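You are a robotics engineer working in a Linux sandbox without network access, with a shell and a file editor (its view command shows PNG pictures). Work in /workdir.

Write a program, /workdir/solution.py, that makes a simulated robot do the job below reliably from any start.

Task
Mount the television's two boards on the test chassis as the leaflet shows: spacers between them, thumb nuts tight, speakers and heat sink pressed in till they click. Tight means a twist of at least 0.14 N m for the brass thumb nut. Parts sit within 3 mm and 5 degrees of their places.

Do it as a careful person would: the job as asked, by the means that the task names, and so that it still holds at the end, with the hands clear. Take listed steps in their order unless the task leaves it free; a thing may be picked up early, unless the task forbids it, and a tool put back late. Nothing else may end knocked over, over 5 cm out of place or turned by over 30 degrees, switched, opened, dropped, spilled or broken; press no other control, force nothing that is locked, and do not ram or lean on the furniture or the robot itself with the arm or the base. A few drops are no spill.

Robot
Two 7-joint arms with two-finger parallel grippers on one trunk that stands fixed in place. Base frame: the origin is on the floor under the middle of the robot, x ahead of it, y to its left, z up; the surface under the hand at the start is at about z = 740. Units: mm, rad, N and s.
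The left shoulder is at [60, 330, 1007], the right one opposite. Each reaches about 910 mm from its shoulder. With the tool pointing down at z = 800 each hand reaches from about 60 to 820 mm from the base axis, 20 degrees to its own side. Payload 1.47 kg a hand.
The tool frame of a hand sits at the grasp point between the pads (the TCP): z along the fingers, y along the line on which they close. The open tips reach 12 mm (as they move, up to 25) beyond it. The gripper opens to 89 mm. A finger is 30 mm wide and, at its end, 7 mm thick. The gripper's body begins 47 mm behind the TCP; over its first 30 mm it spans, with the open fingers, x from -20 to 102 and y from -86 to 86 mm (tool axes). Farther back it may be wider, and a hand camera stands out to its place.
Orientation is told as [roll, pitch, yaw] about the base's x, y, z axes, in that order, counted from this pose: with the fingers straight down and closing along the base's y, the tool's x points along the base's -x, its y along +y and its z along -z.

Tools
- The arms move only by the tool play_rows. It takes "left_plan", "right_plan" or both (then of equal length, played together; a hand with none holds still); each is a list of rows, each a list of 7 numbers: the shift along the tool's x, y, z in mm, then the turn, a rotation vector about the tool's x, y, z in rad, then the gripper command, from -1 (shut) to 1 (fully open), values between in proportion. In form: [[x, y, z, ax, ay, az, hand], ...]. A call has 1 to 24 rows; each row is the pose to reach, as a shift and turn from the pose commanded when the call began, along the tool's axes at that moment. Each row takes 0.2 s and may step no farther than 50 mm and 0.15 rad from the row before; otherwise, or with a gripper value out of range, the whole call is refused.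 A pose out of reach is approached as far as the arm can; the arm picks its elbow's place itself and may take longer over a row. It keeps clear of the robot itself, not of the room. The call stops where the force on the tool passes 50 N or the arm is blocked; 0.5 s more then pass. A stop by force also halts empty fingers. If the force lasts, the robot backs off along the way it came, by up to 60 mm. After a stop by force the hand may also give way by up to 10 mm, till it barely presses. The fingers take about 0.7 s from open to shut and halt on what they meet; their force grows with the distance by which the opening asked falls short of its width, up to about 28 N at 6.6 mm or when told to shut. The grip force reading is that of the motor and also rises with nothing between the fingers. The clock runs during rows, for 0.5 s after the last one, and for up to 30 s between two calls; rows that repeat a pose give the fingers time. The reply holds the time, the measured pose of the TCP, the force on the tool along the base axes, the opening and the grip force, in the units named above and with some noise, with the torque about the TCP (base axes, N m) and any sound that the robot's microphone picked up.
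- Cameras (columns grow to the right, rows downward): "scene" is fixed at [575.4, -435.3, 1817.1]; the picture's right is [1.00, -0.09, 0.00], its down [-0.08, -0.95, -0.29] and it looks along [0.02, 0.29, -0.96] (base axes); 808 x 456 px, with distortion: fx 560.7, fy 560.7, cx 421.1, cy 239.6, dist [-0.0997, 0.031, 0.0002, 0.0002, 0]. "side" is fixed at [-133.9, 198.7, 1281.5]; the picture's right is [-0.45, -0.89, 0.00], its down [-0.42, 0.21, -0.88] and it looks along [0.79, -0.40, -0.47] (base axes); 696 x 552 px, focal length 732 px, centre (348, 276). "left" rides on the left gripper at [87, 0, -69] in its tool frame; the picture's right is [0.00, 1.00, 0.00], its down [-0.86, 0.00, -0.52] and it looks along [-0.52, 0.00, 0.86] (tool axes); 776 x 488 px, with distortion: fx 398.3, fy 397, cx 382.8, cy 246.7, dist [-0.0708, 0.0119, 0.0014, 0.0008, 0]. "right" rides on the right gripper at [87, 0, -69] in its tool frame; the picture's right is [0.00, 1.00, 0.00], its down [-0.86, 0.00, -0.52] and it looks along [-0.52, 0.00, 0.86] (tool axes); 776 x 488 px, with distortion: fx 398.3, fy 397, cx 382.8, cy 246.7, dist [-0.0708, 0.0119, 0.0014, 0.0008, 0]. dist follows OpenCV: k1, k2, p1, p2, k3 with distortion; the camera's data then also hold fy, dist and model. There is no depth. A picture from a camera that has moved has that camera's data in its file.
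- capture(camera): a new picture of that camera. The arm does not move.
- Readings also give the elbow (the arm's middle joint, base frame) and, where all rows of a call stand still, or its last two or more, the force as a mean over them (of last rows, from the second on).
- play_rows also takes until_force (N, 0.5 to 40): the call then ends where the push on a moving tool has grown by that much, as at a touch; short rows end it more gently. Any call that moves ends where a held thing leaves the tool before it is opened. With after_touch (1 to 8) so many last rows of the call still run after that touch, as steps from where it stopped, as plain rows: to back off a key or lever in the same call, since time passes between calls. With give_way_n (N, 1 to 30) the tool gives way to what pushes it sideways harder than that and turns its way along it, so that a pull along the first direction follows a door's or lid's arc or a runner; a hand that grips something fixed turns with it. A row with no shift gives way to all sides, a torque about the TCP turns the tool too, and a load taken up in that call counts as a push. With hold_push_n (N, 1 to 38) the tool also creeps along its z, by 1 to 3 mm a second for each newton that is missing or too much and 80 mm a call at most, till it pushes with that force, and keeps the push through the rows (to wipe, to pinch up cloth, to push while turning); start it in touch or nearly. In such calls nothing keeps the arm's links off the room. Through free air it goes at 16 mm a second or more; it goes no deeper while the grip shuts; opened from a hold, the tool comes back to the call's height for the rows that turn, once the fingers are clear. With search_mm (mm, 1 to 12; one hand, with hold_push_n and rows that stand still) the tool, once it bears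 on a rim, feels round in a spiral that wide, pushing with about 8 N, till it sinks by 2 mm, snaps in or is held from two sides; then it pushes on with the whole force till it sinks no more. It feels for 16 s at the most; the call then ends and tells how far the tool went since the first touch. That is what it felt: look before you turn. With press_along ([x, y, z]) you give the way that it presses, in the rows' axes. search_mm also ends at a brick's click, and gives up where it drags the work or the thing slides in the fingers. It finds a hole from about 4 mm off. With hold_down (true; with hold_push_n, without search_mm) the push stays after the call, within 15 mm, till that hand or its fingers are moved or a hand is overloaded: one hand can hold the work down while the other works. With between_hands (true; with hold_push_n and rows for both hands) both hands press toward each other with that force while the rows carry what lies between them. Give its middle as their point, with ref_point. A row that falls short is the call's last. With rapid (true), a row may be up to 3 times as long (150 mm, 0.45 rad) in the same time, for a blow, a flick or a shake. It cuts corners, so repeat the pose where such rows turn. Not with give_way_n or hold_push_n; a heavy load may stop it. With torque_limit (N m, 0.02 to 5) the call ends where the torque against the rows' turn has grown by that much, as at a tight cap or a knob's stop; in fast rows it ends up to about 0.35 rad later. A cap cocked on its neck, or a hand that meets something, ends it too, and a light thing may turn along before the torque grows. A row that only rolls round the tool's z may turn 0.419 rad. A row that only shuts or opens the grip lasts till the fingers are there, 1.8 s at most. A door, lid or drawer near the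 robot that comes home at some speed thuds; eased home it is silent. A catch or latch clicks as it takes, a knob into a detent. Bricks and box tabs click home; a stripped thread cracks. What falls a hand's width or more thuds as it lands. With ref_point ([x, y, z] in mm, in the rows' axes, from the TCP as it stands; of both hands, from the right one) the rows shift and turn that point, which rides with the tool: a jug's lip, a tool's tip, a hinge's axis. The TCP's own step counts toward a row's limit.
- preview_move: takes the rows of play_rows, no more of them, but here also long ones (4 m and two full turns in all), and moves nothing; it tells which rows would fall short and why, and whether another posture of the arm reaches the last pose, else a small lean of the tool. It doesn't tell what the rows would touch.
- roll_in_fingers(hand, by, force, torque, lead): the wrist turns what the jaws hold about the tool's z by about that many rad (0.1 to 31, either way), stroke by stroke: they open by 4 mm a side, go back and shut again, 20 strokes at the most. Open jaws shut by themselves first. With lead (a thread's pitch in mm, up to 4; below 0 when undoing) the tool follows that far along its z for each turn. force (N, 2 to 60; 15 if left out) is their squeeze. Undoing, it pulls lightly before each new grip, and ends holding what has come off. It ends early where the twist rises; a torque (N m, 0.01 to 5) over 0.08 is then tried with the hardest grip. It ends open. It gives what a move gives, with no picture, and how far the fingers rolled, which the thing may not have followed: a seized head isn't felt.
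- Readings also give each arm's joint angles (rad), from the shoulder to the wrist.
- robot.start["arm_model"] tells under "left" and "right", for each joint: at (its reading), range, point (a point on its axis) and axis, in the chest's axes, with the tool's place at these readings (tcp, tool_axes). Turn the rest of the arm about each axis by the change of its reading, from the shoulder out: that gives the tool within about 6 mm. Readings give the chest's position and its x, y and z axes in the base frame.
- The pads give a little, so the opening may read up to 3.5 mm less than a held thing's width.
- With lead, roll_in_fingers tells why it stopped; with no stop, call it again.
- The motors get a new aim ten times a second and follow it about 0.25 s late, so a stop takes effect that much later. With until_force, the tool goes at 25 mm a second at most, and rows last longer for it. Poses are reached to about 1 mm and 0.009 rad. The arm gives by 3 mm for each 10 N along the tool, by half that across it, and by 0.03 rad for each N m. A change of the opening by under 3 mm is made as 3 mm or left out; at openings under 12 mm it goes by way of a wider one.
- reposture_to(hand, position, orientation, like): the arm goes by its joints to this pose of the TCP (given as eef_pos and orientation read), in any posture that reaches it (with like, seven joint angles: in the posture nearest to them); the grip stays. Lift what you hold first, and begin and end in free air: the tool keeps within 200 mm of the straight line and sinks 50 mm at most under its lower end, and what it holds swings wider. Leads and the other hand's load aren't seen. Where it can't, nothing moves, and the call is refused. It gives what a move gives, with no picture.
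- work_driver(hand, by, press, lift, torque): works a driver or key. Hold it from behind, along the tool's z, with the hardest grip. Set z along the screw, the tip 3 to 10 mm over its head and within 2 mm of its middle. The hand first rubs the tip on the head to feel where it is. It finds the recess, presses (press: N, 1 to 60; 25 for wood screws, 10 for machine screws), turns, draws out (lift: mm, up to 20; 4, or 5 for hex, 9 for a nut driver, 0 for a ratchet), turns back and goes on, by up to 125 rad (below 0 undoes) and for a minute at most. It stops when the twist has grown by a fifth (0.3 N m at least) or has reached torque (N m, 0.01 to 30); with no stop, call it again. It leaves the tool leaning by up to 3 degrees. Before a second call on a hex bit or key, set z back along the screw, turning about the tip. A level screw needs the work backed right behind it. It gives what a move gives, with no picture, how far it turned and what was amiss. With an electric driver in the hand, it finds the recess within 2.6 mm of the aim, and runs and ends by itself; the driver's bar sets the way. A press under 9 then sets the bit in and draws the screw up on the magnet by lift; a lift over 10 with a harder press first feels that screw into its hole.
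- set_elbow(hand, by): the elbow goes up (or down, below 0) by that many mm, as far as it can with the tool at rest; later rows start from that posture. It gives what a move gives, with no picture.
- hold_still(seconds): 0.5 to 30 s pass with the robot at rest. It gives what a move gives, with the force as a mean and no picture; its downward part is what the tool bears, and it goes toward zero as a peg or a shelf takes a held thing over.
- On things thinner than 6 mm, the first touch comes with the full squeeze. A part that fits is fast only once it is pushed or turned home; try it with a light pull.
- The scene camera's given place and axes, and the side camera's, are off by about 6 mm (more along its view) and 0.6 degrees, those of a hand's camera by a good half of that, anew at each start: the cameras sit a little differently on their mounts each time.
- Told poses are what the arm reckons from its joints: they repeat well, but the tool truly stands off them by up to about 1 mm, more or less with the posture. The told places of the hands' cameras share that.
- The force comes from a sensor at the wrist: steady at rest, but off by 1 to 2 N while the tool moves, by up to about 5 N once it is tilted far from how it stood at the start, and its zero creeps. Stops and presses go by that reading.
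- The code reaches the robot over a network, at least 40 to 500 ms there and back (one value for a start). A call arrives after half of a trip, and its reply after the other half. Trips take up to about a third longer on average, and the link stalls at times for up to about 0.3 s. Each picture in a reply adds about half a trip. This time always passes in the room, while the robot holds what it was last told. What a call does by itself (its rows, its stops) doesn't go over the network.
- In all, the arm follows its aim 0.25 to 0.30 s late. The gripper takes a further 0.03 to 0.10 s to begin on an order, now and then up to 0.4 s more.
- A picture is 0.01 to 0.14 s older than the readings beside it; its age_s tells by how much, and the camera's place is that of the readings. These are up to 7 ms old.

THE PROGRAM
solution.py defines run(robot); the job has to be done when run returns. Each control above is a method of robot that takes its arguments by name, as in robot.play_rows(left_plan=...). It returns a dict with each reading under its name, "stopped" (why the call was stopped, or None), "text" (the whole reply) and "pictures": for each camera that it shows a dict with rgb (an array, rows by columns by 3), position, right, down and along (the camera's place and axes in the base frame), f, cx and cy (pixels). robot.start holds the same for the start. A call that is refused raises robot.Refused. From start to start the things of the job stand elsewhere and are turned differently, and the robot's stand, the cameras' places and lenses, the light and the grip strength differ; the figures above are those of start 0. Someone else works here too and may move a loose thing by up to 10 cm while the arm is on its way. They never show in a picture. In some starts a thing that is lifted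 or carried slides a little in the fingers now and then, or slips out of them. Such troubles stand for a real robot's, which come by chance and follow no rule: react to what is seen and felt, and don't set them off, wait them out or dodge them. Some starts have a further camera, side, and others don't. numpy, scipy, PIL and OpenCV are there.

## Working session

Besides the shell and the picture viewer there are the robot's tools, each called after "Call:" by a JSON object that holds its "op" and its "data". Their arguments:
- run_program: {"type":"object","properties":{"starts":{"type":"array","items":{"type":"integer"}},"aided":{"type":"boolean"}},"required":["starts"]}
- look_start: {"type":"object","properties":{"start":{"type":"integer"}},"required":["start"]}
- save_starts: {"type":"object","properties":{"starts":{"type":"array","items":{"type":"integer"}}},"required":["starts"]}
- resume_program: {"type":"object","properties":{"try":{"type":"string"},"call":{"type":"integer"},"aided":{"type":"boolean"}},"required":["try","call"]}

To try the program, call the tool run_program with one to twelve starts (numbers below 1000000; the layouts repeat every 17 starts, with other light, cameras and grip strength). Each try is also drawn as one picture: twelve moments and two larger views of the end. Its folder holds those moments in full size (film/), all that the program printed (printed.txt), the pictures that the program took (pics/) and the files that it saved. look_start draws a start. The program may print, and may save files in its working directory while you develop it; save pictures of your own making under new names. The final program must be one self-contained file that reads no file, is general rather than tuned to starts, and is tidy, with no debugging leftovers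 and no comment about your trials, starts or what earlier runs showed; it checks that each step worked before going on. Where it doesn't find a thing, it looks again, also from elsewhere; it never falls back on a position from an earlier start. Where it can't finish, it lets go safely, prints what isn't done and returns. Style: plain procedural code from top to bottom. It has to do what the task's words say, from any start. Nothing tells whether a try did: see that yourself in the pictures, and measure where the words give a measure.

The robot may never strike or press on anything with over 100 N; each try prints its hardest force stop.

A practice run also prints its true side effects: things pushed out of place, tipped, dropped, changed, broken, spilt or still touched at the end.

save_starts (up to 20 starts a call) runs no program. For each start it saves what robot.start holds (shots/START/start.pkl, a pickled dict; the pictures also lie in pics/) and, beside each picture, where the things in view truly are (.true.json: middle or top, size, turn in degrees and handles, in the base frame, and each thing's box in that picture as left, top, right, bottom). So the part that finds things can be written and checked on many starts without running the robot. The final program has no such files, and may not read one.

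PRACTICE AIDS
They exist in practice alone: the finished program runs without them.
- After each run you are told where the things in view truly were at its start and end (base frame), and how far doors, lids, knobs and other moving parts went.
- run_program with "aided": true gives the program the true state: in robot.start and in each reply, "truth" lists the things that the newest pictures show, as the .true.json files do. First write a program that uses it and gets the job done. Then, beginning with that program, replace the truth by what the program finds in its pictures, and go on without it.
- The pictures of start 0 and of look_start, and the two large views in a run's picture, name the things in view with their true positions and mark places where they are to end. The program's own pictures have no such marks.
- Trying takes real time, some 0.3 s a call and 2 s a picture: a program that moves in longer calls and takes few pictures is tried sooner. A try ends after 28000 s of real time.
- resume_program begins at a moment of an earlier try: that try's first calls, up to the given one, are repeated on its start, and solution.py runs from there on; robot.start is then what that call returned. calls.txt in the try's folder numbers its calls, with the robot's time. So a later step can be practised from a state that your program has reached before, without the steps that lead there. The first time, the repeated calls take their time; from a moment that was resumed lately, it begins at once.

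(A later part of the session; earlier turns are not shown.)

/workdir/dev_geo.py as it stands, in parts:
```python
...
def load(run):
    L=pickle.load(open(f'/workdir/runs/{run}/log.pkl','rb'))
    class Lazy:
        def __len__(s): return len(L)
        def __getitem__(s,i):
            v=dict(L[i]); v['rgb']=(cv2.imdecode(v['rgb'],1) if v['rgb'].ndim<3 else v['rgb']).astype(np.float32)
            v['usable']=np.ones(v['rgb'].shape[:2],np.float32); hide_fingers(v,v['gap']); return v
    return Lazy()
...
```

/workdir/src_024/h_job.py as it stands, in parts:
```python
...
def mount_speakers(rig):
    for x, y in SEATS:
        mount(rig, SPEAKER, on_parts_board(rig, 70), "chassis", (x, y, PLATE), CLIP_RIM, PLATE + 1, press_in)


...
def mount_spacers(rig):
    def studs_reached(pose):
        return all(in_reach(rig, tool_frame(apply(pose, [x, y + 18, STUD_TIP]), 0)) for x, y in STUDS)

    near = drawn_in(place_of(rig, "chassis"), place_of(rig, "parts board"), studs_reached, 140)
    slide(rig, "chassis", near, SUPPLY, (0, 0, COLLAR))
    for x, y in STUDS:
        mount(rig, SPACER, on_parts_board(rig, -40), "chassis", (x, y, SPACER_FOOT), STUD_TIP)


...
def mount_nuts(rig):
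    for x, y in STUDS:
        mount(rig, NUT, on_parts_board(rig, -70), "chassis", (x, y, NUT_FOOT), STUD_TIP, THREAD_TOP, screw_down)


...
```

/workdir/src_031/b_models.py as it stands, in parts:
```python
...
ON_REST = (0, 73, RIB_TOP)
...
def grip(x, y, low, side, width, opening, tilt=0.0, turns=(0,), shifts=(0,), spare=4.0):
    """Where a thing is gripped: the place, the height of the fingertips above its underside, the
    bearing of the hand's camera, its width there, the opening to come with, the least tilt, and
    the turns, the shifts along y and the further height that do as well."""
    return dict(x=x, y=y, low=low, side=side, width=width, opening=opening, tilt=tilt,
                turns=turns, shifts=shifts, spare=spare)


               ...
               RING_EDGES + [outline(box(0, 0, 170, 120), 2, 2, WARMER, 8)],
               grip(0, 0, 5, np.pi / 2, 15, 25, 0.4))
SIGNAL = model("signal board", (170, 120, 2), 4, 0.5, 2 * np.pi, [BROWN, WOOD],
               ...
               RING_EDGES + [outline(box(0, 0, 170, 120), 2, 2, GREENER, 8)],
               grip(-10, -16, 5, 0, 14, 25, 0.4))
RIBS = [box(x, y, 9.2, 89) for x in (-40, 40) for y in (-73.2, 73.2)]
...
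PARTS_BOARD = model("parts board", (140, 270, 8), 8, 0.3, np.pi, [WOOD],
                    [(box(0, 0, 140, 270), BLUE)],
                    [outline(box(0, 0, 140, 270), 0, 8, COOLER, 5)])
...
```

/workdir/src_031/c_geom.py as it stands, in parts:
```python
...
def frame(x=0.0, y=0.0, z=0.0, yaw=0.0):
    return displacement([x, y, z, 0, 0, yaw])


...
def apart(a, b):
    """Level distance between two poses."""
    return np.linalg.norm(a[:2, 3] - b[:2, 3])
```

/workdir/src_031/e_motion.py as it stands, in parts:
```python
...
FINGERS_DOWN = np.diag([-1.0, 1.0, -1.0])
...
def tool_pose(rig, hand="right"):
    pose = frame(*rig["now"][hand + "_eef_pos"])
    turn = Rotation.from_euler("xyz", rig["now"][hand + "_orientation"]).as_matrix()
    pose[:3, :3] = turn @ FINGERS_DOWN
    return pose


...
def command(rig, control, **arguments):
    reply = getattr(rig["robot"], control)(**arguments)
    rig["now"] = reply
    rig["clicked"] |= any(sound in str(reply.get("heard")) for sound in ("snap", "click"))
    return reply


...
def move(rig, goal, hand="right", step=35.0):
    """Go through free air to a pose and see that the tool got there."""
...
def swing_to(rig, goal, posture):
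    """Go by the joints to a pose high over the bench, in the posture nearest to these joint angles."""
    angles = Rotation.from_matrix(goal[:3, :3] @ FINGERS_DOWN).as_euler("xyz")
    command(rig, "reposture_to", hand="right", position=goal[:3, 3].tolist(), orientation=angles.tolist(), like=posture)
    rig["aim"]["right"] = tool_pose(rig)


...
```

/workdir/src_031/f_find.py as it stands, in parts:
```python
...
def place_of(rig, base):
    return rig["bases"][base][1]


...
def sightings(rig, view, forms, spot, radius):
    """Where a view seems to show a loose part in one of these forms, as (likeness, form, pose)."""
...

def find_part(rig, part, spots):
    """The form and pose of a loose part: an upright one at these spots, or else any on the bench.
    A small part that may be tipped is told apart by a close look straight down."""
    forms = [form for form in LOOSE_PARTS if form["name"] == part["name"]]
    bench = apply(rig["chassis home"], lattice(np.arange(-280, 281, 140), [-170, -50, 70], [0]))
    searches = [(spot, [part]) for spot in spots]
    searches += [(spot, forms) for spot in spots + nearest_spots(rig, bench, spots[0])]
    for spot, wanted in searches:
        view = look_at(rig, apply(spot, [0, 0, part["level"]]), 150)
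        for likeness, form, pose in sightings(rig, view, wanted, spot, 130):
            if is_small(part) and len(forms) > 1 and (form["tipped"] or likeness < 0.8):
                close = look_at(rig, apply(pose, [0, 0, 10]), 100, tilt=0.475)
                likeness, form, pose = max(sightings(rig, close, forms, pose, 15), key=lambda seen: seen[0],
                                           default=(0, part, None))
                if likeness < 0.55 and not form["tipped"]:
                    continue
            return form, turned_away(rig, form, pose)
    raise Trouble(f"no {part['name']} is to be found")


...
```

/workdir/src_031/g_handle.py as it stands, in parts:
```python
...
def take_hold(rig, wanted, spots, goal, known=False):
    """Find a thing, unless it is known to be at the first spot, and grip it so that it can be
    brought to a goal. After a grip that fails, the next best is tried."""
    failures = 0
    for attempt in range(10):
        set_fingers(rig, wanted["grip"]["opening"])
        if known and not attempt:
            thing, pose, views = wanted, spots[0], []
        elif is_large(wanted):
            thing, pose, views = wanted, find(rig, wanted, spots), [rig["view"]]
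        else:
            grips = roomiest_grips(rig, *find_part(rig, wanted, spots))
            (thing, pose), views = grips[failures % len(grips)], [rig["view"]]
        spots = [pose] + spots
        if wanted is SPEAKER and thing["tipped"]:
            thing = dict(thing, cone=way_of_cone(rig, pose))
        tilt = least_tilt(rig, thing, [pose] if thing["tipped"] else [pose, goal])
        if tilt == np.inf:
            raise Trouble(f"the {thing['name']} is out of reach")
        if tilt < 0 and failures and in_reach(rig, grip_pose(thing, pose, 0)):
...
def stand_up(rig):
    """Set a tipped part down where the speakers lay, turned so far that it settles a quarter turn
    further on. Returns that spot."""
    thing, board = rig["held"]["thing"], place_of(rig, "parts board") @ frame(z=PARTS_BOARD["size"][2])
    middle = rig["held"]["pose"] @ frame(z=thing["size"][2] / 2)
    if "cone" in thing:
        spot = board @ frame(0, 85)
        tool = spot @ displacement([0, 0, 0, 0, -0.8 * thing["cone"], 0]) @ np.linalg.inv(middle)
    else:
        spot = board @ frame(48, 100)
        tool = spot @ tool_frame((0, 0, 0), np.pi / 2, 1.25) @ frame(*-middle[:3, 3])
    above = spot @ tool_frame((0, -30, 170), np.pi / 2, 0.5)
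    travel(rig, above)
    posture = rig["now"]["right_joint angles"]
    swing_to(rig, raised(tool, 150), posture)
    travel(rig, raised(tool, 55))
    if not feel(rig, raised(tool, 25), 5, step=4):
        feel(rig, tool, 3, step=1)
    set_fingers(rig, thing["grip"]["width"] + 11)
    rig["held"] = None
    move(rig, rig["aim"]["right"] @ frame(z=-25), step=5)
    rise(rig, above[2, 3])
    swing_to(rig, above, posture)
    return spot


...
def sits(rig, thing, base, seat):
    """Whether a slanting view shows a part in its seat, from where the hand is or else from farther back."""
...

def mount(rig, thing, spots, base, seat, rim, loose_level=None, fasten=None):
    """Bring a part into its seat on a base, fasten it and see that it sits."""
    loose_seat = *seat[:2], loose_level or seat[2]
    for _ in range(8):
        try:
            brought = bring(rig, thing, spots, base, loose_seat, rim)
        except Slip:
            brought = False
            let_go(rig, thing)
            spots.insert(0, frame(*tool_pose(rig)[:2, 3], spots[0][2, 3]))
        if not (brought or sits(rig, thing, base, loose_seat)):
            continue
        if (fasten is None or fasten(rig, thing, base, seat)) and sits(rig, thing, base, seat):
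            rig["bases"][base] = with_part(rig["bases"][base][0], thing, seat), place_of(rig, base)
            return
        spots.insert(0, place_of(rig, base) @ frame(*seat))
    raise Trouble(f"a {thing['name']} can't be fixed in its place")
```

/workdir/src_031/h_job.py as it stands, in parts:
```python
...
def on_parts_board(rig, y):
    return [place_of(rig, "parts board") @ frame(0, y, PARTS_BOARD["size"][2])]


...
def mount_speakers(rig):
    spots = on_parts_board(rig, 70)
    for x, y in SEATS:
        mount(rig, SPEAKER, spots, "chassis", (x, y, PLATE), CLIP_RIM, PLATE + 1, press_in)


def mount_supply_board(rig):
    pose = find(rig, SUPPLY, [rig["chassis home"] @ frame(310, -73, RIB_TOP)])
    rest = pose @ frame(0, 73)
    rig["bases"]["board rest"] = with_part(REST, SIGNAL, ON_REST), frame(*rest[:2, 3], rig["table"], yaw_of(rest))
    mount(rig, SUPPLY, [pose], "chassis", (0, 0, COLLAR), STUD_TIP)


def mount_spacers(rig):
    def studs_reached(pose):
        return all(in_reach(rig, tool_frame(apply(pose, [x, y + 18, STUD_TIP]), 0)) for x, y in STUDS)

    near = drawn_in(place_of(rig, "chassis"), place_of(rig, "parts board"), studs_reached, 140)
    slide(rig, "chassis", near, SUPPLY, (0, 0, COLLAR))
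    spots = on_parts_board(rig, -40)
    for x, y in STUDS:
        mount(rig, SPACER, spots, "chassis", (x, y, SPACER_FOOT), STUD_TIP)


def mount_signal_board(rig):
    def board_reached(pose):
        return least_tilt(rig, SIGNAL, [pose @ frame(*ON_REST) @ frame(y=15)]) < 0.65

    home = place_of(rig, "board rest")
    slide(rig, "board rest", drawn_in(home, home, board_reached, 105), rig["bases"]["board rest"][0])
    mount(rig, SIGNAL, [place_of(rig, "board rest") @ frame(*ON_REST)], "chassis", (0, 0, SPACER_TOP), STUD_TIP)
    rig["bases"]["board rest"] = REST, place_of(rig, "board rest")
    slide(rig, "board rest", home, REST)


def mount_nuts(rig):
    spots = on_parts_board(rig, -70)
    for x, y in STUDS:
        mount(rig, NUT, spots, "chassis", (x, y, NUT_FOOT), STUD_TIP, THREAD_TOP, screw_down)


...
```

```bash
cd /workdir && tail -32 runs/031_start75/trace.txt | cut -c1-420; tail -30 runs/031_start75/calls.txt | cut -c1-260; grep EXP runs/030_start*/trace.txt | cut -c1-260
```

```text
[637.8 1052]   measure view60 spacer <526.9 -232.4 740.2 0.0d> -> None
[637.8 1054]   match_drawing view60 spacer~ <512.4 -129.4 740.2 0.0d> 130 -> [[0.77975434 <464.4 -90.1 740.2 -70.0d>] [0.6301112 <552.4 -206.1 740.2 40.0d>] [0.6052211 <543.0 -194.1 740.2 40.0d>] [0.60248446 <488.4 -25.4 740.2 40.0d>]]
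[637.8 1054]     fit [view60] share 0.95 n 36/38 [-0.1 -0.   0. ] [0. 0. 2.]
[637.8 1054]   measure view60 spacer~ <464.4 -90.1 740.2 -70.0d> -> <465.2 -90.4 740.2 -69.9d>
[644.2 1060]   match_drawing view61 spacer <465.2 -90.4 740.2 -69.9d> 15 -> [[0.40606627 <460.3 -91.7 740.2 -69.9d>] [0.38640022 <471.8 -88.0 740.2 -69.9d>]]
[644.2 1060]     fit [view61] share 0.33 n 17/52 [-0.5 -0.1  0. ] [0. 0. 0.]
[644.2 1060]   measure view61 spacer <460.3 -91.7 740.2 -69.9d> -> None
[644.2 1060]     fit [view61] share 0.31 n 16/52 [-0.2 -0.2  0. ] [0. 0. 0.]
[644.2 1060]   measure view61 spacer <471.8 -88.0 740.2 -69.9d> -> None
[644.2 1060]   match_drawing view61 spacer~ <465.2 -90.4 740.2 -69.9d> 15 -> [[0.80403453 <466.4 -90.0 740.2 -69.9d>]]
[644.2 1060]     fit [view61] share 0.87 n 33/38 [-0.4 -0.2  0. ] [ 0.   0.  26.9]
[644.2 1060]   measure view61 spacer~ <466.4 -90.0 740.2 -69.9d> -> <466.1 -89.6 740.2 -71.2d>
[644.2 1060]   find_part  spacer [<618.7 -33.0 748.2 0.0d> <421.7 102.1 748.2 -44.9d>] -> [spacer~ <466.1 -89.6 740.2 -71.2d>]
[644.2 1063]   match_drawing view61 speaker+0 <466.1 -89.6 740.2 -71.2d> 95.00 -> [[0.41262585 <520.3 -62.7 740.2 -145.6d>] [0.40870035 <539.2 -90.1 740.2 -145.6d>] [0.39567235 <499.3 -31.9 740.2 -145.6d>]]
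[644.2 1064]   match_drawing view61 spacer <466.1 -89.6 740.2 -71.2d> 63.00 -> [[0.45968163 <423.2 -129.6 740.2 -71.2d>] [0.40620273 <460.4 -91.5 740.2 -71.2d>] [0.3883965 <471.3 -87.8 740.2 -71.2d>]]
[644.2 1064]   match_drawing view61 thumb nut <466.1 -89.6 740.2 -71.2d> 60.00 -> [[0.34221458 <419.2 -109.1 740.2 -71.2d>] [0.31459206 <430.2 -120.8 740.2 -71.2d>]]
[644.2 1067]   match_drawing view61 speaker~+0 <466.1 -89.6 740.2 -71.2d> 95.00 -> [[0.48718935 <503.9 -169.7 740.2 -141.2d>]]
[644.2 1068]   match_drawing view61 spacer~ <466.1 -89.6 740.2 -71.2d> 63.00 -> [[0.80301684 <466.1 -89.6 740.2 -71.2d>] [0.5491313 <430.8 -37.6 740.2 -141.2d>] [0.54632026 <504.8 -41.9 740.2 -131.2d>]]
[644.2 1069]   match_drawing view61 thumb nut~ <466.1 -89.6 740.2 -71.2d> 60.00 -> [[0.4915301 <507.7 -69.1 740.2 -41.2d>] [0.48722517 <491.4 -52.1 740.2 -51.2d>] [0.48696187 <510.7 -113.2 740.2 -51.2d>]]
[644.2 1069]   roomiest_grips  spacer~ <466.1 -89.6 740.2 -71.2d> -> [[spacer~ <466.1 -89.6 740.2 -71.2d>] [spacer~ <466.1 -89.6 740.2 108.8d>] [spacer~! <466.1 -89.6 740.2 -71.2d>] [spacer~! <466.1 -89.6 740.2 108.8d>]]
[660.3 1080]       cmd play_rows {'until_force': 6} [477.1, -86.2, 813.4] [0.4, -0.3, 0.2] 24.8 []
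[664.7 1084]       cmd play_rows {'until_force': 6} [477.3, -85.7, 768.7] [0.3, -0.2, 0.1] 24.8 []
[666.1 1086]   close_on  spacer~ <466.1 -89.6 740.2 -71.2d> -0.20 -> True
[666.1 1086]   take_hold  spacer [<618.7 -33.0 748.2 0.0d> <421.7 102.1 748.2 -44.9d>] <633.5 -139.1 759.2 -55.7d> -> None
[667.9 1088] stand_up  ...
[680.1 1108]       cmd play_rows {'until_force': 5} [540.5, 153.1, 787.9] [1.2, 0.7, -1.1] 11.9 []
[682.4 1111]       cmd play_rows {'until_force': 3} [540.8, 154.0, 789.3] [1.7, 1.6, -1.2] 11.9 ['the right forearm leant on something, up to 52 N', 'hardest press of base, trunk or arm so far: 43 N', 'stops so far: 1', 'stopped in row 8 (right hand): the arm was blocked (forearm on something outside); the commanded pose is now the measured one']
[683.7 1112]       cmd play_rows {} [540.8, 154.2, 789.6] [1.1, 0.9, -1.1] 24.1 ['the right forearm leant on something, up to 16 N', 'hardest press of base, trunk or arm so far: 43 N', 'stops so far: 1']
[685.6 1113]       cmd play_rows {} [524.6, 136.6, 797.1] [1.3, 0.8, -1.1] 24.1 ['the right forearm leant on something, up to 13 N', 'hardest press of base, trunk or arm so far: 43 N', 'stops so far: 1']
[687.9 1115]       cmd play_rows {} [524.2, 137.3, 917.2] [1.2, 0.7, -1.1] 24.1 ['hardest press of base, trunk or arm so far: 43 N', 'stops so far: 1']
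[689.7 1117]       cmd play_rows {} [524.6, 137.0, 939.8] [1.1, 0.6, -1.1] 24.1 ['hardest press of base, trunk or arm so far: 43 N', 'stops so far: 1']
[695.2 1121]       cmd play_rows {} [290.3, -399.8, 1098.4] [0.2, -0.5, 0.0] 24.1 ['hardest press of base, trunk or arm so far: 43 N', 'stops so far: 1']
268 620.2 s play_rows
269 621.3 s play_rows
270 621.7 s capture
271 626.3 s play_rows
272 626.8 s capture
273 631.9 s play_rows
274 632.2 s capture
275 637.8 s play_rows
276 638.2 s capture
277 643.0 s play_rows
278 644.2 s play_rows
279 644.5 s capture
280 655.0 s play_rows
281 657.0 s play_rows
282 660.3 s play_rows
283 661.4 s play_rows
284 664.7 s play_rows
285 666.1 s play_rows
286 667.9 s play_rows
287 669.5 s play_rows
288 672.6 s play_rows
289 675.2 s reposture_to
290 677.5 s play_rows
291 680.1 s play_rows
292 682.4 s play_rows
293 683.7 s play_rows
294 685.6 s play_rows
295 687.9 s play_rows
296 689.7 s play_rows
297 695.2 s play_rows
runs/030_start63/trace.txt:[65.9 76] EXP 0 <502.3 105.8 739.7 -52.4d> -0.2 [0.178, 1.461, 0.035] [2.021, 1.593, -1.372, 2.15, -0.824, -0.209, 2.494] [1.276, 0.232, -0.574, 1.998, -0.365, 0.607, 1.016]
runs/030_start63/trace.txt:[99.0 110] EXP 1 <351.5 92.6 739.7 137.6d> -0.2 [0.01, 0.553, -2.995] [2.023, 1.555, -1.286, 2.213, -0.319, -0.204, 1.998] [1.616, 0.312, -0.942, 2.018, -0.157, 0.564, 0.869]
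runs/030_start63/trace.txt:[109.2 121] EXP 2 TROUBLE it found no way there; nothing moved [1.723, 0.457, -1.005, 1.908, 0.01, 0.625, 0.843]
runs/030_start63/trace.txt:[131.3 141] EXP 3 <469.7 56.1 739.7 -50.3d> -0.2 [0.382, 1.325, -0.171] [2.023, 1.543, -1.152, 2.217, 0.321, -0.209, 1.419] [1.775, 0.412, -1.126, 2.009, 0.056, 0.572, 0.728]
runs/030_start63/trace.txt:[151.9 160] EXP 4 <372.7 -127.9 739.7 -45.0d> -0.2 [0.182, 1.028, -0.344] [1.998, 1.538, -1.075, 2.147, 0.806, -0.199, 0.951] [1.923, 0.63, -1.33, 1.993, 0.461, 0.627, 0.449]
runs/030_start63/trace.txt:[173.4 180] EXP 5 <491.4 5.4 739.7 -72.1d> 0.3 [0.562, 0.534, 0.0] [0.962, 0.548, -0.365, 2.018, 1.969, 0.546, -0.944] [1.908, 0.691, -1.276, 1.883, 0.459, 0.689, 0.543]
runs/030_start63/trace.txt:[195.3 201] EXP 6 <516.1 -167.9 739.7 -56.9d> -0.2 [-0.532, 1.239, 0.154] [1.395, 0.712, -0.545, 2.066, -1.941, 0.745, 2.875] [2.852, -0.459, -1.957, 1.932, -1.058, 0.927, 1.428]
runs/030_start63/trace.txt:[229.5 246] EXP 7 <485.2 -138.5 739.7 147.5d> -0.2 [-1.271, 1.248, -2.948] [1.388, 0.703, -0.548, 2.065, -1.941, 0.737, 2.864] [2.791, -0.541, -1.857, 1.925, -1.134, 0.993, 1.457]
runs/030_start63/trace.txt:[236.4 254] EXP 8 TROUBLE it found no way there; nothing moved [3.0, -0.586, -1.948, 1.817, -1.141, 1.063, 1.506]
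runs/030_start63/trace.txt:[260.0 274] EXP 9 <407.0 81.0 739.7 -112.2d> -0.2 [-0.593, 1.141, 1.585] [1.395, 0.709, -0.546, 2.07, -1.936, 0.745, 2.869] [2.819, -0.492, -1.908, 1.934, -1.096, 0.951, 1.445]
runs/030_start63/trace.txt:[293.3 304] EXP 10 <439.1 67.4 739.7 126.3d> -0.2 [-1.293, 1.203, -2.166] [1.398, 0.709, -0.559, 2.066, -1.941, 0.735, 2.871] [2.786, -0.546, -1.85, 1.927, -1.141, 0.997, 1.459]
runs/030_start63/trace.txt:[299.7 312] EXP 11 TROUBLE it found no way there; nothing moved [2.995, -0.586, -1.944, 1.819, -1.141, 1.061, 1.508]
runs/030_start64/trace.txt:[70.6 79] EXP 1 <551.7 -30.6 739.6 119.5d> -0.2 [-0.26, 0.63, -2.923] [0.309, 1.269, 0.74, 1.693, 0.061, -0.916, -0.763] [0.791, 0.555, 0.002, 1.529, -0.005, 0.559, 0.01]
runs/030_start64/trace.txt:[93.6 105] EXP 2 <654.4 83.1 739.6 10.9d> 0.3 [0.052, 1.148, -1.257] [0.319, 1.093, 0.534, 1.19, 0.499, 0.82, -0.442] [0.873, 0.51, -0.01, 1.602, -0.052, 0.536, 0.115]
runs/030_start64/trace.txt:[115.3 127] EXP 3 <510.9 14.6 739.6 -51.4d> -0.2 [0.016, 1.283, -0.024] [0.309, 1.269, 0.726, 1.7, 0.047, -0.922, -0.744] [0.771, 0.557, 0.023, 1.525, -0.019, 0.562, 0.014]
runs/030_start64/trace.txt:[139.5 148] EXP 4 <501.0 16.2 739.6 77.2d> -0.2 [-0.316, 0.761, -1.96] [0.298, 1.276, 0.752, 1.695, 0.058, -0.915, -0.768] [0.841, 0.555, -0.063, 1.532, 0.056, 0.557, -0.028]
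runs/030_start64/trace.txt:[157.8 168] EXP 5 <622.0 107.5 739.6 -52.8d> 0.3 [0.112, 0.709, -0.054] [1.422, 1.244, -0.677, 0.972, -0.248, 0.997, 0.393] [0.956, 0.51, -0.11, 1.604, 0.019, 0.529, 0.072]
runs/030_start64/trace.txt:[177.9 188] EXP 6 <741.7 9.0 739.6 -73.2d> 0.25 [0.14, 1.042, 0.134] [0.311, 1.278, 0.731, 1.689, 0.047, -0.922, -0.754] [0.843, 0.557, -0.065, 1.524, 0.058, 0.564, -0.035]
runs/030_start64/trace.txt:[203.9 215] EXP 7 <638.8 -61.1 739.6 164.0d> -0.2 [0.539, 0.925, 1.902] [0.307, 1.267, 0.74, 1.695, 0.068, -0.915, -0.768] [0.777, 0.555, 0.016, 1.527, -0.016, 0.56, 0.01]
runs/030_start64/trace.txt:[227.0 247] EXP 8 <550.6 72.4 739.6 -87.9d> 0.3 [-0.11, 0.668, 0.794] [1.34, 1.203, -0.506, 0.949, -0.431, 1.037, 0.457] [0.843, 0.513, 0.028, 1.595, -0.106, 0.539, 0.154]
runs/030_start64/trace.txt:[248.5 268] EXP 9 <506.2 93.0 739.6 -100.3d> -0.2 [0.187, 1.283, 0.796] [0.298, 1.285, 0.756, 1.698, 0.059, -0.927, -0.782] [0.724, 0.555, 0.082, 1.529, -0.082, 0.557, 0.056]
runs/030_start64/trace.txt:[272.3 290] EXP 10 <659.1 52.8 739.6 -130.7d> 0.15 [0.073, 1.276, 1.278] [0.314, 1.286, 0.738, 1.669, 0.058, -0.911, -0.766] [0.7, 0.555, 0.112, 1.534, -0.106, 0.553, 0.07]
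runs/030_start64/trace.txt:[296.1 317] EXP 11 <678.4 -92.1 739.6 37.8d> 0.3 [-0.063, 1.372, -1.892] [0.29, 1.105, 0.585, 1.199, 0.438, 0.803, -0.412] [0.782, 0.511, 0.099, 1.6, -0.154, 0.534, 0.183]
runs/030_start66/trace.txt:[60.8 73] EXP 0 TROUBLE the right arm can't reach [581.  38. 791.] [0.188, 0.991, 0.405, 2.107, -0.19, -1.068, -0.333]
runs/030_start66/trace.txt:[88.1 105] EXP 1 <512.0 58.4 740.5 -16.7d> -0.2 [-0.049, 1.323, -0.515] [-0.227, 1.288, 0.934, 2.136, -0.106, -1.018, -0.956] [0.717, 0.25, -0.119, 1.977, 0.213, 0.428, -0.297]
runs/030_start66/trace.txt:[110.9 131] EXP 2 <674.9 -82.2 740.5 11.0d> 0.3 [0.25, 1.079, -1.597] [1.353, 0.778, -0.51, 1.717, -0.764, 0.731, 0.728] [0.737, 0.19, -0.051, 2.065, 0.075, 0.389, -0.106]
runs/030_start66/trace.txt:[129.8 149] EXP 3 <563.8 -1.1 740.5 -38.5d> -0.2 [-0.019, 1.368, -0.3] [-0.223, 1.299, 0.915, 2.138, -0.138, -1.03, -0.939] [0.59, 0.246, 0.014, 1.986, 0.147, 0.415, -0.244]
runs/030_start66/trace.txt:[151.0 167] EXP 4 <538.4 -110.2 740.5 2.5d> -0.2 [-0.215, 1.037, -0.97] [-0.209, 1.281, 0.908, 2.131, -0.126, -1.03, -0.93] [0.56, 0.248, 0.045, 1.981, 0.122, 0.422, -0.229]
runs/030_start66/trace.txt:[173.0 190] EXP 5 <521.9 -105.5 740.5 -105.9d> 0.3 [-0.394, 0.572, 1.114] [1.072, 0.721, -0.148, 1.681, -1.03, 0.892, 0.85] [0.468, 0.194, 0.222, 2.066, -0.044, 0.387, -0.021]
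runs/030_start66/trace.txt:[192.7 213] EXP 6 <600.9 -65.8 740.5 -27.5d> -0.2 [-0.215, 1.325, -0.497] [-0.215, 1.288, 0.904, 2.136, -0.134, -1.031, -0.923] [0.353, 0.253, 0.26, 1.986, 0.021, 0.41, -0.162]
runs/030_start66/trace.txt:[217.4 244] EXP 7 <699.5 -144.3 740.5 -175.4d> -0.2 [0.353, 1.136, 1.529] [-0.218, 1.295, 0.92, 2.129, -0.129, -1.03, -0.941] [0.363, 0.255, 0.251, 1.984, 0.01, 0.414, -0.147]
runs/030_start66/trace.txt:[236.5 264] EXP 8 <603.9 -44.1 740.5 -71.1d> 0.3 [-0.148, 0.532, 0.274] [1.031, 0.719, -0.105, 1.677, -1.052, 0.908, 0.852] [0.443, 0.194, 0.246, 2.068, -0.049, 0.384, -0.017]
runs/030_start66/trace.txt:[255.9 283] EXP 9 <532.9 35.3 740.5 -17.7d> -0.2 [-0.271, 1.326, -0.431] [-0.222, 1.292, 0.911, 2.138, -0.136, -1.025, -0.932] [0.347, 0.257, 0.267, 1.981, 0.005, 0.421, -0.147]
runs/030_start66/trace.txt:[280.0 306] EXP 10 <531.6 -148.1 740.5 60.5d> -0.2 [-0.318, 0.695, -1.944] [-0.22, 1.292, 0.922, 2.131, -0.124, -1.023, -0.944] [0.421, 0.251, 0.19, 1.981, 0.058, 0.421, -0.188]
runs/030_start66/trace.txt:[302.1 328] EXP 11 <519.4 5.7 740.5 22.9d> 0.3 [0.176, 0.859, -1.555] [0.002, 0.831, 0.541, 1.641, 0.644, 0.808, -0.698] [0.504, 0.19, 0.183, 2.07, -0.009, 0.386, -0.052]
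runs/030_start69/trace.txt:[73.0 82] EXP 0 <641.2 -112.2 740.5 -89.0d> -0.2 [0.18, 1.44, 0.241] [0.229, 1.173, 0.714, 2.018, 0.038, -1.134, -0.696] [0.726, 0.307, 0.061, 1.904, -0.072, 0.428, 0.079]
runs/030_start69/trace.txt:[100.1 107] EXP 1 <713.3 -21.9 740.5 82.5d> -0.2 [-0.447, 1.03, -2.311] [0.204, 1.185, 0.745, 2.012, 0.035, -1.115, -0.723] [0.648, 0.309, 0.141, 1.902, -0.108, 0.433, 0.101]
runs/030_start69/trace.txt:[121.2 131] EXP 2 <463.3 121.7 740.5 -103.1d> 0.3 [-0.326, 0.826, 1.374] [0.127, 0.867, 0.635, 1.655, 0.618, 0.646, -0.586] [0.689, 0.276, 0.183, 1.95, -0.222, 0.428, 0.267]
runs/030_start69/trace.txt:[142.7 150] EXP 3 <437.6 130.2 740.5 5.2d> -0.2 [-0.335, 1.297, -0.555] [0.223, 1.175, 0.716, 2.018, 0.035, -1.129, -0.696] [0.576, 0.314, 0.222, 1.901, -0.169, 0.435, 0.141]
runs/030_start69/trace.txt:[165.7 172] EXP 4 <546.1 -27.3 740.5 13.9d> -0.2 [-0.361, 1.122, -0.965] [0.204, 1.185, 0.745, 2.014, 0.038, -1.122, -0.728] [0.56, 0.316, 0.236, 1.901, -0.178, 0.436, 0.145]
runs/030_start69/trace.txt:[186.8 193] EXP 6 <538.7 121.8 740.5 -61.6d> -0.1 [-0.108, 1.384, 0.302] [0.241, 1.169, 0.698, 2.009, 0.033, -1.129, -0.677] [0.545, 0.319, 0.253, 1.899, -0.188, 0.435, 0.154]
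runs/030_start69/trace.txt:[212.8 220] EXP 7 <431.5 116.3 740.5 -156.8d> -0.2 [0.202, 0.836, 1.834] [0.206, 1.189, 0.747, 2.011, 0.04, -1.127, -0.73] [0.506, 0.321, 0.295, 1.897, -0.22, 0.443, 0.178]
runs/030_start69/trace.txt:[232.0 246] EXP 8 <488.8 192.7 740.5 -28.3d> 0.3 [-0.244, 0.651, -0.07] [1.309, 0.878, -0.262, 1.436, -0.799, 0.991, 0.756] [0.607, 0.283, 0.271, 1.943, -0.286, 0.442, 0.316]
runs/030_start69/trace.txt:[256.9 271] EXP 9 <587.4 -85.9 740.5 -132.3d> -0.2 [0.176, 1.117, 1.011] [0.22, 1.18, 0.721, 2.018, 0.031, -1.131, -0.698] [0.522, 0.321, 0.279, 1.895, -0.213, 0.442, 0.175]
runs/030_start69/trace.txt:[277.3 290] EXP 10 <531.3 98.9 740.5 -62.0d> -0.2 [-0.124, 1.546, 0.283] [0.209, 1.182, 0.742, 2.014, 0.044, -1.124, -0.724] [0.522, 0.319, 0.278, 1.897, -0.204, 0.438, 0.164]
runs/030_start69/trace.txt:[302.1 316] EXP 11 <732.8 -44.8 740.5 -113.1d> 0.3 [-0.145, 0.972, 0.948] [1.307, 0.876, -0.262, 1.436, -0.799, 0.986, 0.757] [0.648, 0.279, 0.227, 1.946, -0.257, 0.436, 0.293]
```

```bash
cd /workdir && ls shots | head; python3 -c "
import pickle,numpy as np,json
s=pickle.load(open('shots/0/start.pkl','rb'))
print(s.keys()); print(json.dumps(s['arm_model']['right'],default=lambda x:np.asarray(x).tolist()))
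print(s['right_joint angles'], s['right_elbow'])
"
```

```text
0
1
10
11
12
13
14
15
16
2
dict_keys(['stopped', 'text', 'time_s', 'left_eef_pos', 'left_orientation', 'left_contact_force', 'left_torque', 'left_finger_gap', 'left_gripper_force', 'left_joint angles', 'left_elbow', 'right_eef_pos', 'right_orientation', 'right_contact_force', 'right_torque', 'right_finger_gap', 'right_gripper_force', 'right_joint angles', 'right_elbow', 'chest position', 'chest axes', 'pictures', 'arm_model'])
{"at": [1.84691, -0.65555, -1.41005, 1.84761, -0.65153, 1.44705, -2.56947], "range": [[-3.05433, 3.05433], [-2.02458, 2.05949], [-3.05433, 3.05433], [-0.05236, 3.15905], [-3.05433, 3.05433], [-1.65806, 3.10669], [-3.05433, 3.05433]], "point": [[60.0, -330.0, 0.0], [60.0, -330.0, 0.0], [108.7, -501.9, 232.3], [156.7, -481.3, 237.4], [474.5, -333.0, 256.5], [474.5, -333.0, 256.5], [538.4, -291.9, 159.5]], "axis": [[0.0, 0.0, 1.0], [-0.9621, -0.2726, 0.0], [0.1662, -0.5866, 0.7927], [-0.3673, 0.7092, 0.6018], [0.8349, 0.5366, -0.1228], [-0.5407, 0.8412, -0.0001], [0.0006, 0.0003, -1.0]], "slides": [false, false, false, false, false, false, false], "tcp": [538.5, -291.8, 9.7], "tool_axes": [[-1.0, 0.0008, -0.0006], [0.0008, 1.0, 0.0003], [0.0006, 0.0003, -1.0]]}
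[1.847, -0.656, -1.41, 1.848, -0.651, 1.447, -2.569] [157.0, -481.0, 1244.1]
```

```bash
cd /workdir && python3 - <<'E'
import re
def sub(f,a,b,n=1):
    s=open(f).read(); assert s.count(a)>=1,(f,a); s=s.replace(a,b) if n==0 else s.replace(a,b,n); open(f,'w').write(s)
sub('src/f_find.py','''def find_part(rig, part, spots):
    """The form and pose of a loose part: an upright one at these spots, or else any on the bench.
    A small part that may be tipped is told apart by a close look straight down."""
''','''def find_part(rig, part, spots, strayed):
    """The form and pose of a loose part, looked for at these spots and then all over the bench.
    Unless one has strayed, an upright one comes first. A small part that may be tipped is told
    apart by a close look straight down."""
''')
sub('src/f_find.py','''    searches = [(spot, [part]) for spot in spots]
''','''    searches = [] if strayed else [(spot, [part]) for spot in spots]
''')
sub('src/f_find.py','''        for likeness, form, pose in sightings(rig, view, wanted, spot, 130):
''','''        found = sightings(rig, view, wanted, spot, 130)
        if strayed:
            found = sorted(found, key=lambda seen: apart(seen[2], spot) + 15 * seen[1]["tipped"])
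        for likeness, form, pose in found:
''')
sub('src/g_handle.py','''    failures = 0
    for attempt''','''    failures, strayed = 0, len(spots) > 1
    for attempt''')
sub('src/g_handle.py','find_part(rig, wanted, spots))','find_part(rig, wanted, spots, strayed))')
sub('src/g_handle.py','np.pi / 2, 1.25)','np.pi / 2, 1.15)')
sub('src/g_handle.py','''def mount(rig, thing, spots, base, seat, rim, loose_level=None, fasten=None):
    """Bring a part into its seat on a base, fasten it and see that it sits."""
    loose_seat = *seat[:2], loose_level or seat[2]
''','''def mount(rig, thing, spot, base, seat, rim, loose_level=None, fasten=None):
    """Bring a part from about a spot into its seat on a base, fasten it and see that it sits."""
    spots, loose_seat = [spot], (*seat[:2], loose_level or seat[2])
''')
sub('src/g_handle.py','spots[0][2, 3]))','spot[2, 3]))')
sub('src/e_motion.py','''    """Go by the joints to a pose high over the bench, in the posture nearest to these joint angles."""
    angles = Rotation.from_matrix(goal[:3, :3] @ FINGERS_DOWN).as_euler("xyz")
    command(rig, "reposture_to", hand="right", position=goal[:3, 3].tolist(), orientation=angles.tolist(), like=posture)
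    rig["aim"]["right"] = tool_pose(rig)
''','''    """Go to a pose high over the bench: by the joints, to the posture nearest to this one, or else straight."""
    angles = Rotation.from_matrix(goal[:3, :3] @ FINGERS_DOWN).as_euler("xyz")
    try:
        command(rig, "reposture_to", hand="right", position=goal[:3, 3].tolist(), orientation=angles.tolist(),
                like=posture)
        rig["aim"]["right"] = tool_pose(rig)
    except rig["robot"].Refused:
        move(rig, goal)
''')
h='src/h_job.py'
sub(h,'return [place_of(rig, "parts board") @ frame(0, y, PARTS_BOARD["size"][2])]','return place_of(rig, "parts board") @ frame(0, y, PARTS_BOARD["size"][2])')
sub(h,'''    spots = on_parts_board(rig, 70)
''','')
sub(h,'SPEAKER, spots,','SPEAKER, on_parts_board(rig, 70),')
sub(h,'''    spots = on_parts_board(rig, -40)
''','')
sub(h,'SPACER, spots,','SPACER, on_parts_board(rig, -40),')
sub(h,'''    spots = on_parts_board(rig, -70)
''','')
sub(h,'NUT, spots,','NUT, on_parts_board(rig, -70),')
sub(h,'SUPPLY, [pose],','SUPPLY, pose,')
sub(h,'SIGNAL, [place_of(rig, "board rest") @ frame(*ON_REST)],','SIGNAL, place_of(rig, "board rest") @ frame(*ON_REST),')
sub('src/b_models.py','grip(0, 0, 5, np.pi / 2, 15, 25, 0.4))','grip(0, 0, 5, np.pi / 2, 15, 25, 0.4, spare=7))')
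sub('src/b_models.py','grip(-10, -16, 5, 0, 14, 25, 0.4))','grip(-10, -16, 5, 0, 14, 25, 0.4, spare=7))')
E
cat dev_x2.py; cat dev_ev2.py; python3 dev_lint.py | grep -v "unused local"; ./tv.sh 031_start77 0 140 200 | grep -v "fit \|match_drawing\|measure" | head -70
```

```text
# ---- fault injection: drop parts on purpose
PLAN={'rows':None,'rng':None,'n':{}}
ODDS={'speaker':.45,'supply board':.2,'signal board':.1,'spacer':.3,'thumb nut':.3,'heat sink':.15}
MOST={'speaker':1,'supply board':1,'signal board':1,'spacer':1,'thumb nut':1,'heat sink':1}
_take2,_play2=take_hold,play
def take_hold(rig,wanted,spots,goal,known=False):
    PLAN['rows']=None
    _take2(rig,wanted,spots,goal,known=known)
    if PLAN['rng'] is None: PLAN['rng']=np.random.default_rng(int(np.asarray(rig['robot'].start['pictures']['right']['rgb']).sum())+SEED)
    rng,t=PLAN['rng'],rig['held']['thing']
    if not known and not t['tipped'] and PLAN['n'].get(t['name'],0)<MOST[t['name']] and rng.random()<ODDS[t['name']]:
        PLAN['n'][t['name']]=PLAN['n'].get(t['name'],0)+1
        PLAN['rows']=int(rng.integers(7,20))
def play(rig,poses,hand='right',**o):
    if PLAN['rows'] is not None and rig['held']:
        if len(poses)>PLAN['rows']:
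            k=PLAN['rows']; PLAN['rows']=None
            t=rig['held']['thing']; rig['held']=None
            g=float(np.interp(t['grip']['width']+5,[0,21.5,44.8,88.8],[-1,-.5,0,1]))
            if t['name']=='speaker' and ROLL and rig['bases']['chassis'][0]['parts']:
                _play2(rig,poses[:k+1]); a=overhead(rig,rig['aim'][hand]); rng=PLAN['rng']
                p=frame(*a[:3,3],bearing(rig,a[:3,3])+rng.uniform(-.5,.5))@frame(0,-10,5)@displacement([0,0,0,rng.choice([-1.3,1.3]),0,0])@tool_frame((0,0,0),0,.7)
                rise(rig,a[2,3]); _play2(rig,path_to(rig,p,hand,25)); set_fingers(rig,50); _play2(rig,path_to(rig,a,hand,25))
            else:
                rows=[[*map(float,difference(rig['aim'][hand],p)),-1.0 if i<k else g] for i,p in enumerate(poses[:k+1])][:23]
                rows[-1][-1]=g
                command(rig,'play_rows',right_plan=rows+[rows[-1]]); rig['aim'][hand]=tool_pose(rig); rig['opening'][hand]=t['grip']['width']+5
            say('INJECT',t['name'],fmt(tool_pose(rig))); raise Slip('injected')
        PLAN['rows']-=len(poses)
    return _play2(rig,poses,hand,**o)
def screw_down(rig,thing,base,seat): return True
NUT_FOOT=THREAD_TOP
SEED=1; ROLL=True
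import re,sys,glob
for d in sorted(glob.glob(f'runs/{sys.argv[1]}*')):
    T=open(d+'/trace.txt').read().split('\n'); out=[]; on=False
    for l in T:
        m=re.match(r'\[([\d.]+) \d+\]\s+(.*)',l)
        if not m: continue
        t,x=round(float(m[1])),m[2]
        if x.startswith('INJECT') or 'left the tool' in x: on=True; out.append(f'\n  {t}:'+(x if x.startswith('INJ') else 'SLIP'))
        if not on: continue
        r=x.split('->')[-1].strip()
        if x.startswith('find') and '->' in x: out.append(f'{t}:found'+re.sub(r'\.\d','',r).replace('thumb ',''))
        if x.startswith('stand_up') and '->' in x: out.append('STANDUP')
        if x.startswith('way_of_cone'): out.append('cone='+r)
        if x.startswith('is_on_head') and r=='True': out.append('ONHEAD')
        if "'until_force': 6" in x and 'TOUCH' in x: out.append('touch')
        if x.startswith('put_back') and '->' in x: out.append('PUTBACK')
        if x.startswith('set_in') and r=='False': out.append('notin')
        if 'passed its limit' in x: out.append(f'{t}:FORCESTOP')
        if x.startswith('sits') and '->' in x: out.append(f'{t}:sits={r}'); on=on and r!='True'
    print(d[5:],' '.join(out)[:int(sys.argv[2]) if len(sys.argv)>2 else 1500])
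unused ['BLUER', 'REDDER', '_', 'clip_corners']
long 1219 131
long 1220 252
long 1233 124
long 1238 181
long 1242 204
long 1246 176
long 1247 235
long 1256 151
long 1259 178
long 1266 176
long 1276 137
long 1289 163
long 1290 125
long 1292 125
long 1294 143
[2.0 2] find  chassis [<690.0 -60.0 740.0 0.0d>] ...
[7.4 14]   find  chassis [<690.0 -60.0 740.0 0.0d>] -> <676.2 14.8 740.5 -44.4d>
[19.2 24]       cmd {'until_force': 5} [630.5, 3.4, 781.4] [0.2, 0.0, 0.4] 12.5 []
[22.3 28]       cmd {'until_force': 4} [630.1, 3.3, 774.3] [0.1, -0.1, 0.9] 12.5 ['stopped in row 11 : TOUCH']
[39.2 53] find  parts board [<488.6 192.8 740.2 -43.8d>] ...
[42.5 58]   find  parts board [<488.6 192.8 740.2 -43.8d>] -> <437.7 115.4 738.5 -42.2d>
[42.5 58] mount  speaker+0 [<484.7 167.3 748.2 -42.2d>] chassis [-122 0 9] 15 10 press_in ...
[42.5 58] take_hold  speaker+0 [<484.7 167.3 748.2 -42.2d>] <588.2 97.3 750.2 -43.8d> ...
[42.5 58] find_part  speaker+0 [<484.7 167.3 748.2 -42.2d>] ...
[45.3 70]   find_part  speaker+0 [<484.7 167.3 748.2 -42.2d>] -> [speaker+0 <466.7 199.6 748.2 -42.2d>]
[45.3 80]   roomiest_grips  speaker+0 <466.7 199.6 748.2 -42.2d> -> [[speaker+0 <466.7 199.6 748.2 -42.2d>] [speaker+-12 <466.7 199.6 748.2 -42.2d>] [speaker+12 <466.7 199.6 748.2 -42.2d>] [speaker+-2
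[58.1 92]       cmd {'until_force': 6} [463.1, 196.2, 826.0] [0.1, -0.1, 0.0] 45.2 []
[63.1 99]       cmd {'until_force': 6} [464.2, 196.6, 781.8] [0.2, 0.2, 0.1] 45.2 []
[64.5 103]   close_on  speaker+0 <467.1 199.5 748.2 -42.2d> 0.20 -> True
[64.5 103]   take_hold  speaker+0 [<484.7 167.3 748.2 -42.2d>] <588.2 97.3 750.2 -43.8d> -> None
[66.2 106] set_in  chassis [-122 0 10] 15 ...
[69.8 110]       cmd {} [499.1, 167.1, 865.5] [-0.1, -0.2, 0.0] 39.4 ['heard: thud']
[69.8 110] INJECT speaker <499.1 167.1 865.5 47.8d>
[78.1 127]   sits  speaker+0 chassis [-122 0 10] -> False
[78.1 127] take_hold  speaker+0 [<499.0 167.1 748.2 0.0d> <484.7 167.3 748.2 -42.2d>] <588.2 97.3 750.2 -43.8d> ...
[78.1 127] find_part  speaker+0 [<499.0 167.1 748.2 0.0d> <484.7 167.3 748.2 -42.2d>] ...
[81.7 140]   find_part  speaker+0 [<499.0 167.1 748.2 0.0d> <484.7 167.3 748.2 -42.2d>] -> [speaker+0 <490.7 180.2 748.2 -41.4d>]
[81.7 160]   roomiest_grips  speaker+0 <490.7 180.2 748.2 -41.4d> -> [[speaker+0 <490.7 180.2 748.2 -41.4d>] [speaker+-12 <490.7 180.2 748.2 -41.4d>] [speaker+0! <490.7 180.2 748.2 -41.4d>] [speaker+1
[97.3 172]       cmd {'until_force': 6} [487.7, 176.7, 827.1] [0.2, 0.0, -0.1] 46.0 []
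[102.0 177]       cmd {'until_force': 6} [488.2, 177.5, 796.1] [0.3, 0.2, 0.7] 46.0 ['stopped in row 11 : TOUCH']
[102.0 177]   close_on  speaker+0 <490.7 180.1 748.2 -41.4d> 0.20 -> False
[103.6 180]       miss 4 <488.2 177.5 865.2 48.4d> [-1.7  0.5  0.6] [ 2.  0. -0.] [1.117, 0.637, -0.312, 1.539, 0.251, 0.805, -0.124]
[104.7 181] find_part  speaker+0 [<490.7 180.2 748.2 -41.4d> <499.0 167.1 748.2 0.0d> <484.7 167.3 748.2 -42.2d>] ...
[106.0 196]   find_part  speaker+0 [<490.7 180.2 748.2 -41.4d> <499.0 167.1 748.2 0.0d> <484.7 167.3 748.2 -42.2d>] -> [speaker+0 <490.8 180.4 748.2 -41.4d>]
[106.0 221]   roomiest_grips  speaker+0 <490.8 180.4 748.2 -41.4d> -> [[speaker+0 <490.8 180.4 748.2 -41.4d>] [speaker+-12 <490.8 180.4 748.2 -41.4d>] [speaker+12 <490.8 180.4 748.2 -41.4d>] [speaker+
[122.9 237]       cmd {'until_force': 6} [479.5, 167.4, 826.8] [0.0, 0.1, 0.2] 46.0 []
[127.6 244]       cmd {'until_force': 6} [479.5, 168.0, 795.9] [-0.4, 0.3, 1.1] 46.0 ['stopped in row 12 : TOUCH']
[127.6 244]   close_on  speaker+-12 <490.6 180.1 748.2 -41.4d> 0.20 -> False
[129.2 248] find_part  speaker+0 [<490.8 180.4 748.2 -41.4d> <490.7 180.2 748.2 -41.4d> <499.0 167.1 748.2 0.0d> <484.7 167.3 748.2 -42.2d>] ...
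[130.6 256]   find_part  speaker+0 [<490.8 180.4 748.2 -41.4d> <490.7 180.2 748.2 -41.4d> <499.0 167.1 748.2 0.0d> <484.7 167.3 748.2 -42.2d>] -> [speaker+0 <490.8 180.5 748.2 -41.4d>]
[130.6 267]   roomiest_grips  speaker+0 <490.8 180.5 748.2 -41.4d> -> [[speaker+0 <490.8 180.5 748.2 -41.4d>] [speaker+-12 <490.8 180.5 748.2 -41.4d>] [speaker+12 <490.8 180.5 748.2 -41.4d>] [speaker+
```

```bash
cd /workdir && for d in runs/0[12][0-9]_* runs/03*; do [ -f $d/trace.txt ] && grep -H "left the tool" $d/trace.txt | cut -c6-150 | while read l; do t=$(echo "$l" | sed 's/.*\[\([0-9.]*\) [0-9]*\] .*cmd.*/\1/'); echo "$l"; awk -v a=$t '{t=substr($1,2)+0} t>a && /find_part .*->|find .*->/ {print "      ",$0; exit}' $d/trace.txt | cut -c1-200; done; done 2>/dev/null | sed 's/cmd play_rows//; s/trace.txt//'
```

```text
021_start0/:[153.8]        {} [780.8, -218.3, 819.9] [-0.4, 0.2, 0.0] 20.8 ['stopped in row 3 (right hand): the held thing
023_start13/:[986.5 1244]        {} [379.6, 125.2, 865.9] [-0.5, -0.7, 0.1] 0.0 ['heard: thud', 'stopped in row 4 (right ha
       [989.9 1248]   find  thumb nut [<379.6 125.2 748.3 0.0d> <434.8 116.6 748.3 -45.2d>] -> <380.8 126.1 748.3 -17.9d>
023_start15/:[102.4 141]        {} [771.1, -241.0, 865.9] [-0.2, 0.1, -0.4] 0.0 ['stopped in row 10 (right hand): the held
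       [105.6 148]   find  speaker [<771.1 -241.0 748.5 0.0d> <539.0 65.7 748.5 -48.0d>] -> <768.7 -226.0 749.5 -44.8d>
024_start23/:[1250.7 1596]        {} [443.3, -10.5, 797.3] [-0.4, -0.8, -0.3] 0.0 ['stopped in row 1 (right hand): the held
       [1256.2 1601]   find  thumb nut [<443.3 -10.5 748.1 0.0d> <434.7 44.7 748.1 -44.5d>] -> <457.1 -15.4 748.1 -34.4d>
024_start31/:[76.2 93]        {} [506.4, 151.0, 865.4] [0.1, -0.3, 0.0] 0.0 ['stopped in row 4 (right hand): the held thing
       [79.2 99]   find  speaker [<506.4 151.0 748.6 0.0d> <525.0 120.0 748.6 -47.7d>] -> <511.8 148.1 748.6 -46.8d>
025_start19/:[148.1 147]        {} [784.9, -88.0, 800.5] [-0.1, -0.9, 1.1] 20.8 ['heard: snap', 'stopped in row 2 (right ha
       [154.1 156]   find  supply board [<856.7 -276.2 760.8 -46.3d>] -> <790.0 -306.3 761.3 -50.4d>
026_start35/:[93.4 128]        {} [581.0, 83.0, 818.2] [0.2, 0.2, -1.3] 21.3 ['stopped in row 3 (right hand): the held thin
       [99.5 142]   find_part  speaker+0 [<484.4 160.3 748.7 -47.8d>] -> [speaker+0 <516.6 142.4 748.7 -47.8d>]
026_start35/:[445.5 697]        {} [641.1, -128.6, 864.9] [0.1, -0.1, 0.0] 0.0 ['stopped in row 13 (right hand): the held t
026_start38/:[155.0 253]        {} [630.4, 11.7, 803.1] [0.2, 0.3, -0.4] 23.2 ['stopped in row 4 (right hand): the held thi
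       [159.2 264]   find_part  speaker+0 [<630.4 11.5 748.2 0.0d> <641.7 1.7 748.2 0.0d> <497.8 180.5 748.2 -45.2d>] -> [speaker+0 <634.2 15.0 749.2 -50.9d>]
026_start50/:[445.3 680]        {} [680.6, -248.6, 864.7] [0.3, 0.6, -0.1] 0.0 ['stopped in row 11 (right hand): the held t
027_start53/:[237.8 307]        {} [607.0, 83.3, 828.7] [0.1, -0.3, -0.6] 21.3 ['stopped in row 3 (right hand): the held th
       [249.4 324]   find_part  speaker+0 [<608.0 81.9 748.0 0.0d> <487.8 163.2 748.0 -48.5d>] -> [speaker+0 <521.2 145.5 748.0 -48.5d>]
027_start58/:[67.0 80]        {} [482.8, 204.1, 864.5] [0.1, -0.2, 0.3] 0.0 ['stopped in row 1 (right hand): the held thing
       [77.0 94]   find_part  speaker+0 [<483.1 204.3 748.0 0.0d> <498.1 180.2 748.0 -44.7d>] -> [speaker+0 <480.3 210.8 748.0 -47.8d>]
028_start55/:[196.5 287]        {} [600.0, 90.2, 829.0] [-0.2, -0.2, -0.2] 21.3 ['stopped in row 3 (right hand): the held t
       [201.5 300]   find_part  speaker+0 [<596.9 88.6 747.8 0.0d> <498.0 179.3 747.8 -44.9d>] -> [speaker+0 <534.0 166.8 747.8 -44.0d>]
028_start61/:[763.9 1168]        {} [406.8, 19.2, 864.0] [0.3, 0.4, -1.0] 0.0 ['stopped in row 4 (right hand): the held thi
       [779.2 1197]   find_part  thumb nut [<406.7 19.4 747.6 0.0d> <431.2 41.9 747.6 -44.3d>] -> [thumb nut <439.9 -12.3 747.6 -32.9d>]
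031_start69/:[70.9 125]        {} [456.3, 181.5, 865.6] [0.0, 0.2, -1.3] 0.0 ['stopped in row 4 (right hand): the held thin
       [86.4 169]   find_part  speaker+0 [<456.3 181.7 748.3 0.0d> <483.6 159.1 748.3 -47.3d>] -> [speaker+0 <460.2 183.5 748.3 -57.5d>]
031_start69/:[700.9 1140]        {} [326.0, 75.7, 797.6] [0.3, 0.5, -0.3] 0.0 ['stopped in row 4 (right hand): the held thi
       [718.0 1167]   find_part  thumb nut [<326.3 75.5 748.3 0.0d> <498.4 -8.7 748.3 0.0d> <380.7 64.1 748.3 -47.3d>] -> [thumb nut <326.8 79.8 748.3 -15.9d>]
031_start74/:[103.9 174]        {} [624.2, 31.6, 820.4] [0.0, 0.1, -0.1] 20.8 ['stopped in row 3 (right hand): the held thi
       [110.7 196]   find_part  speaker+0 [<533.0 146.8 748.5 -44.7d>] -> [speaker+0 <585.7 135.5 748.5 3.2d>]
```

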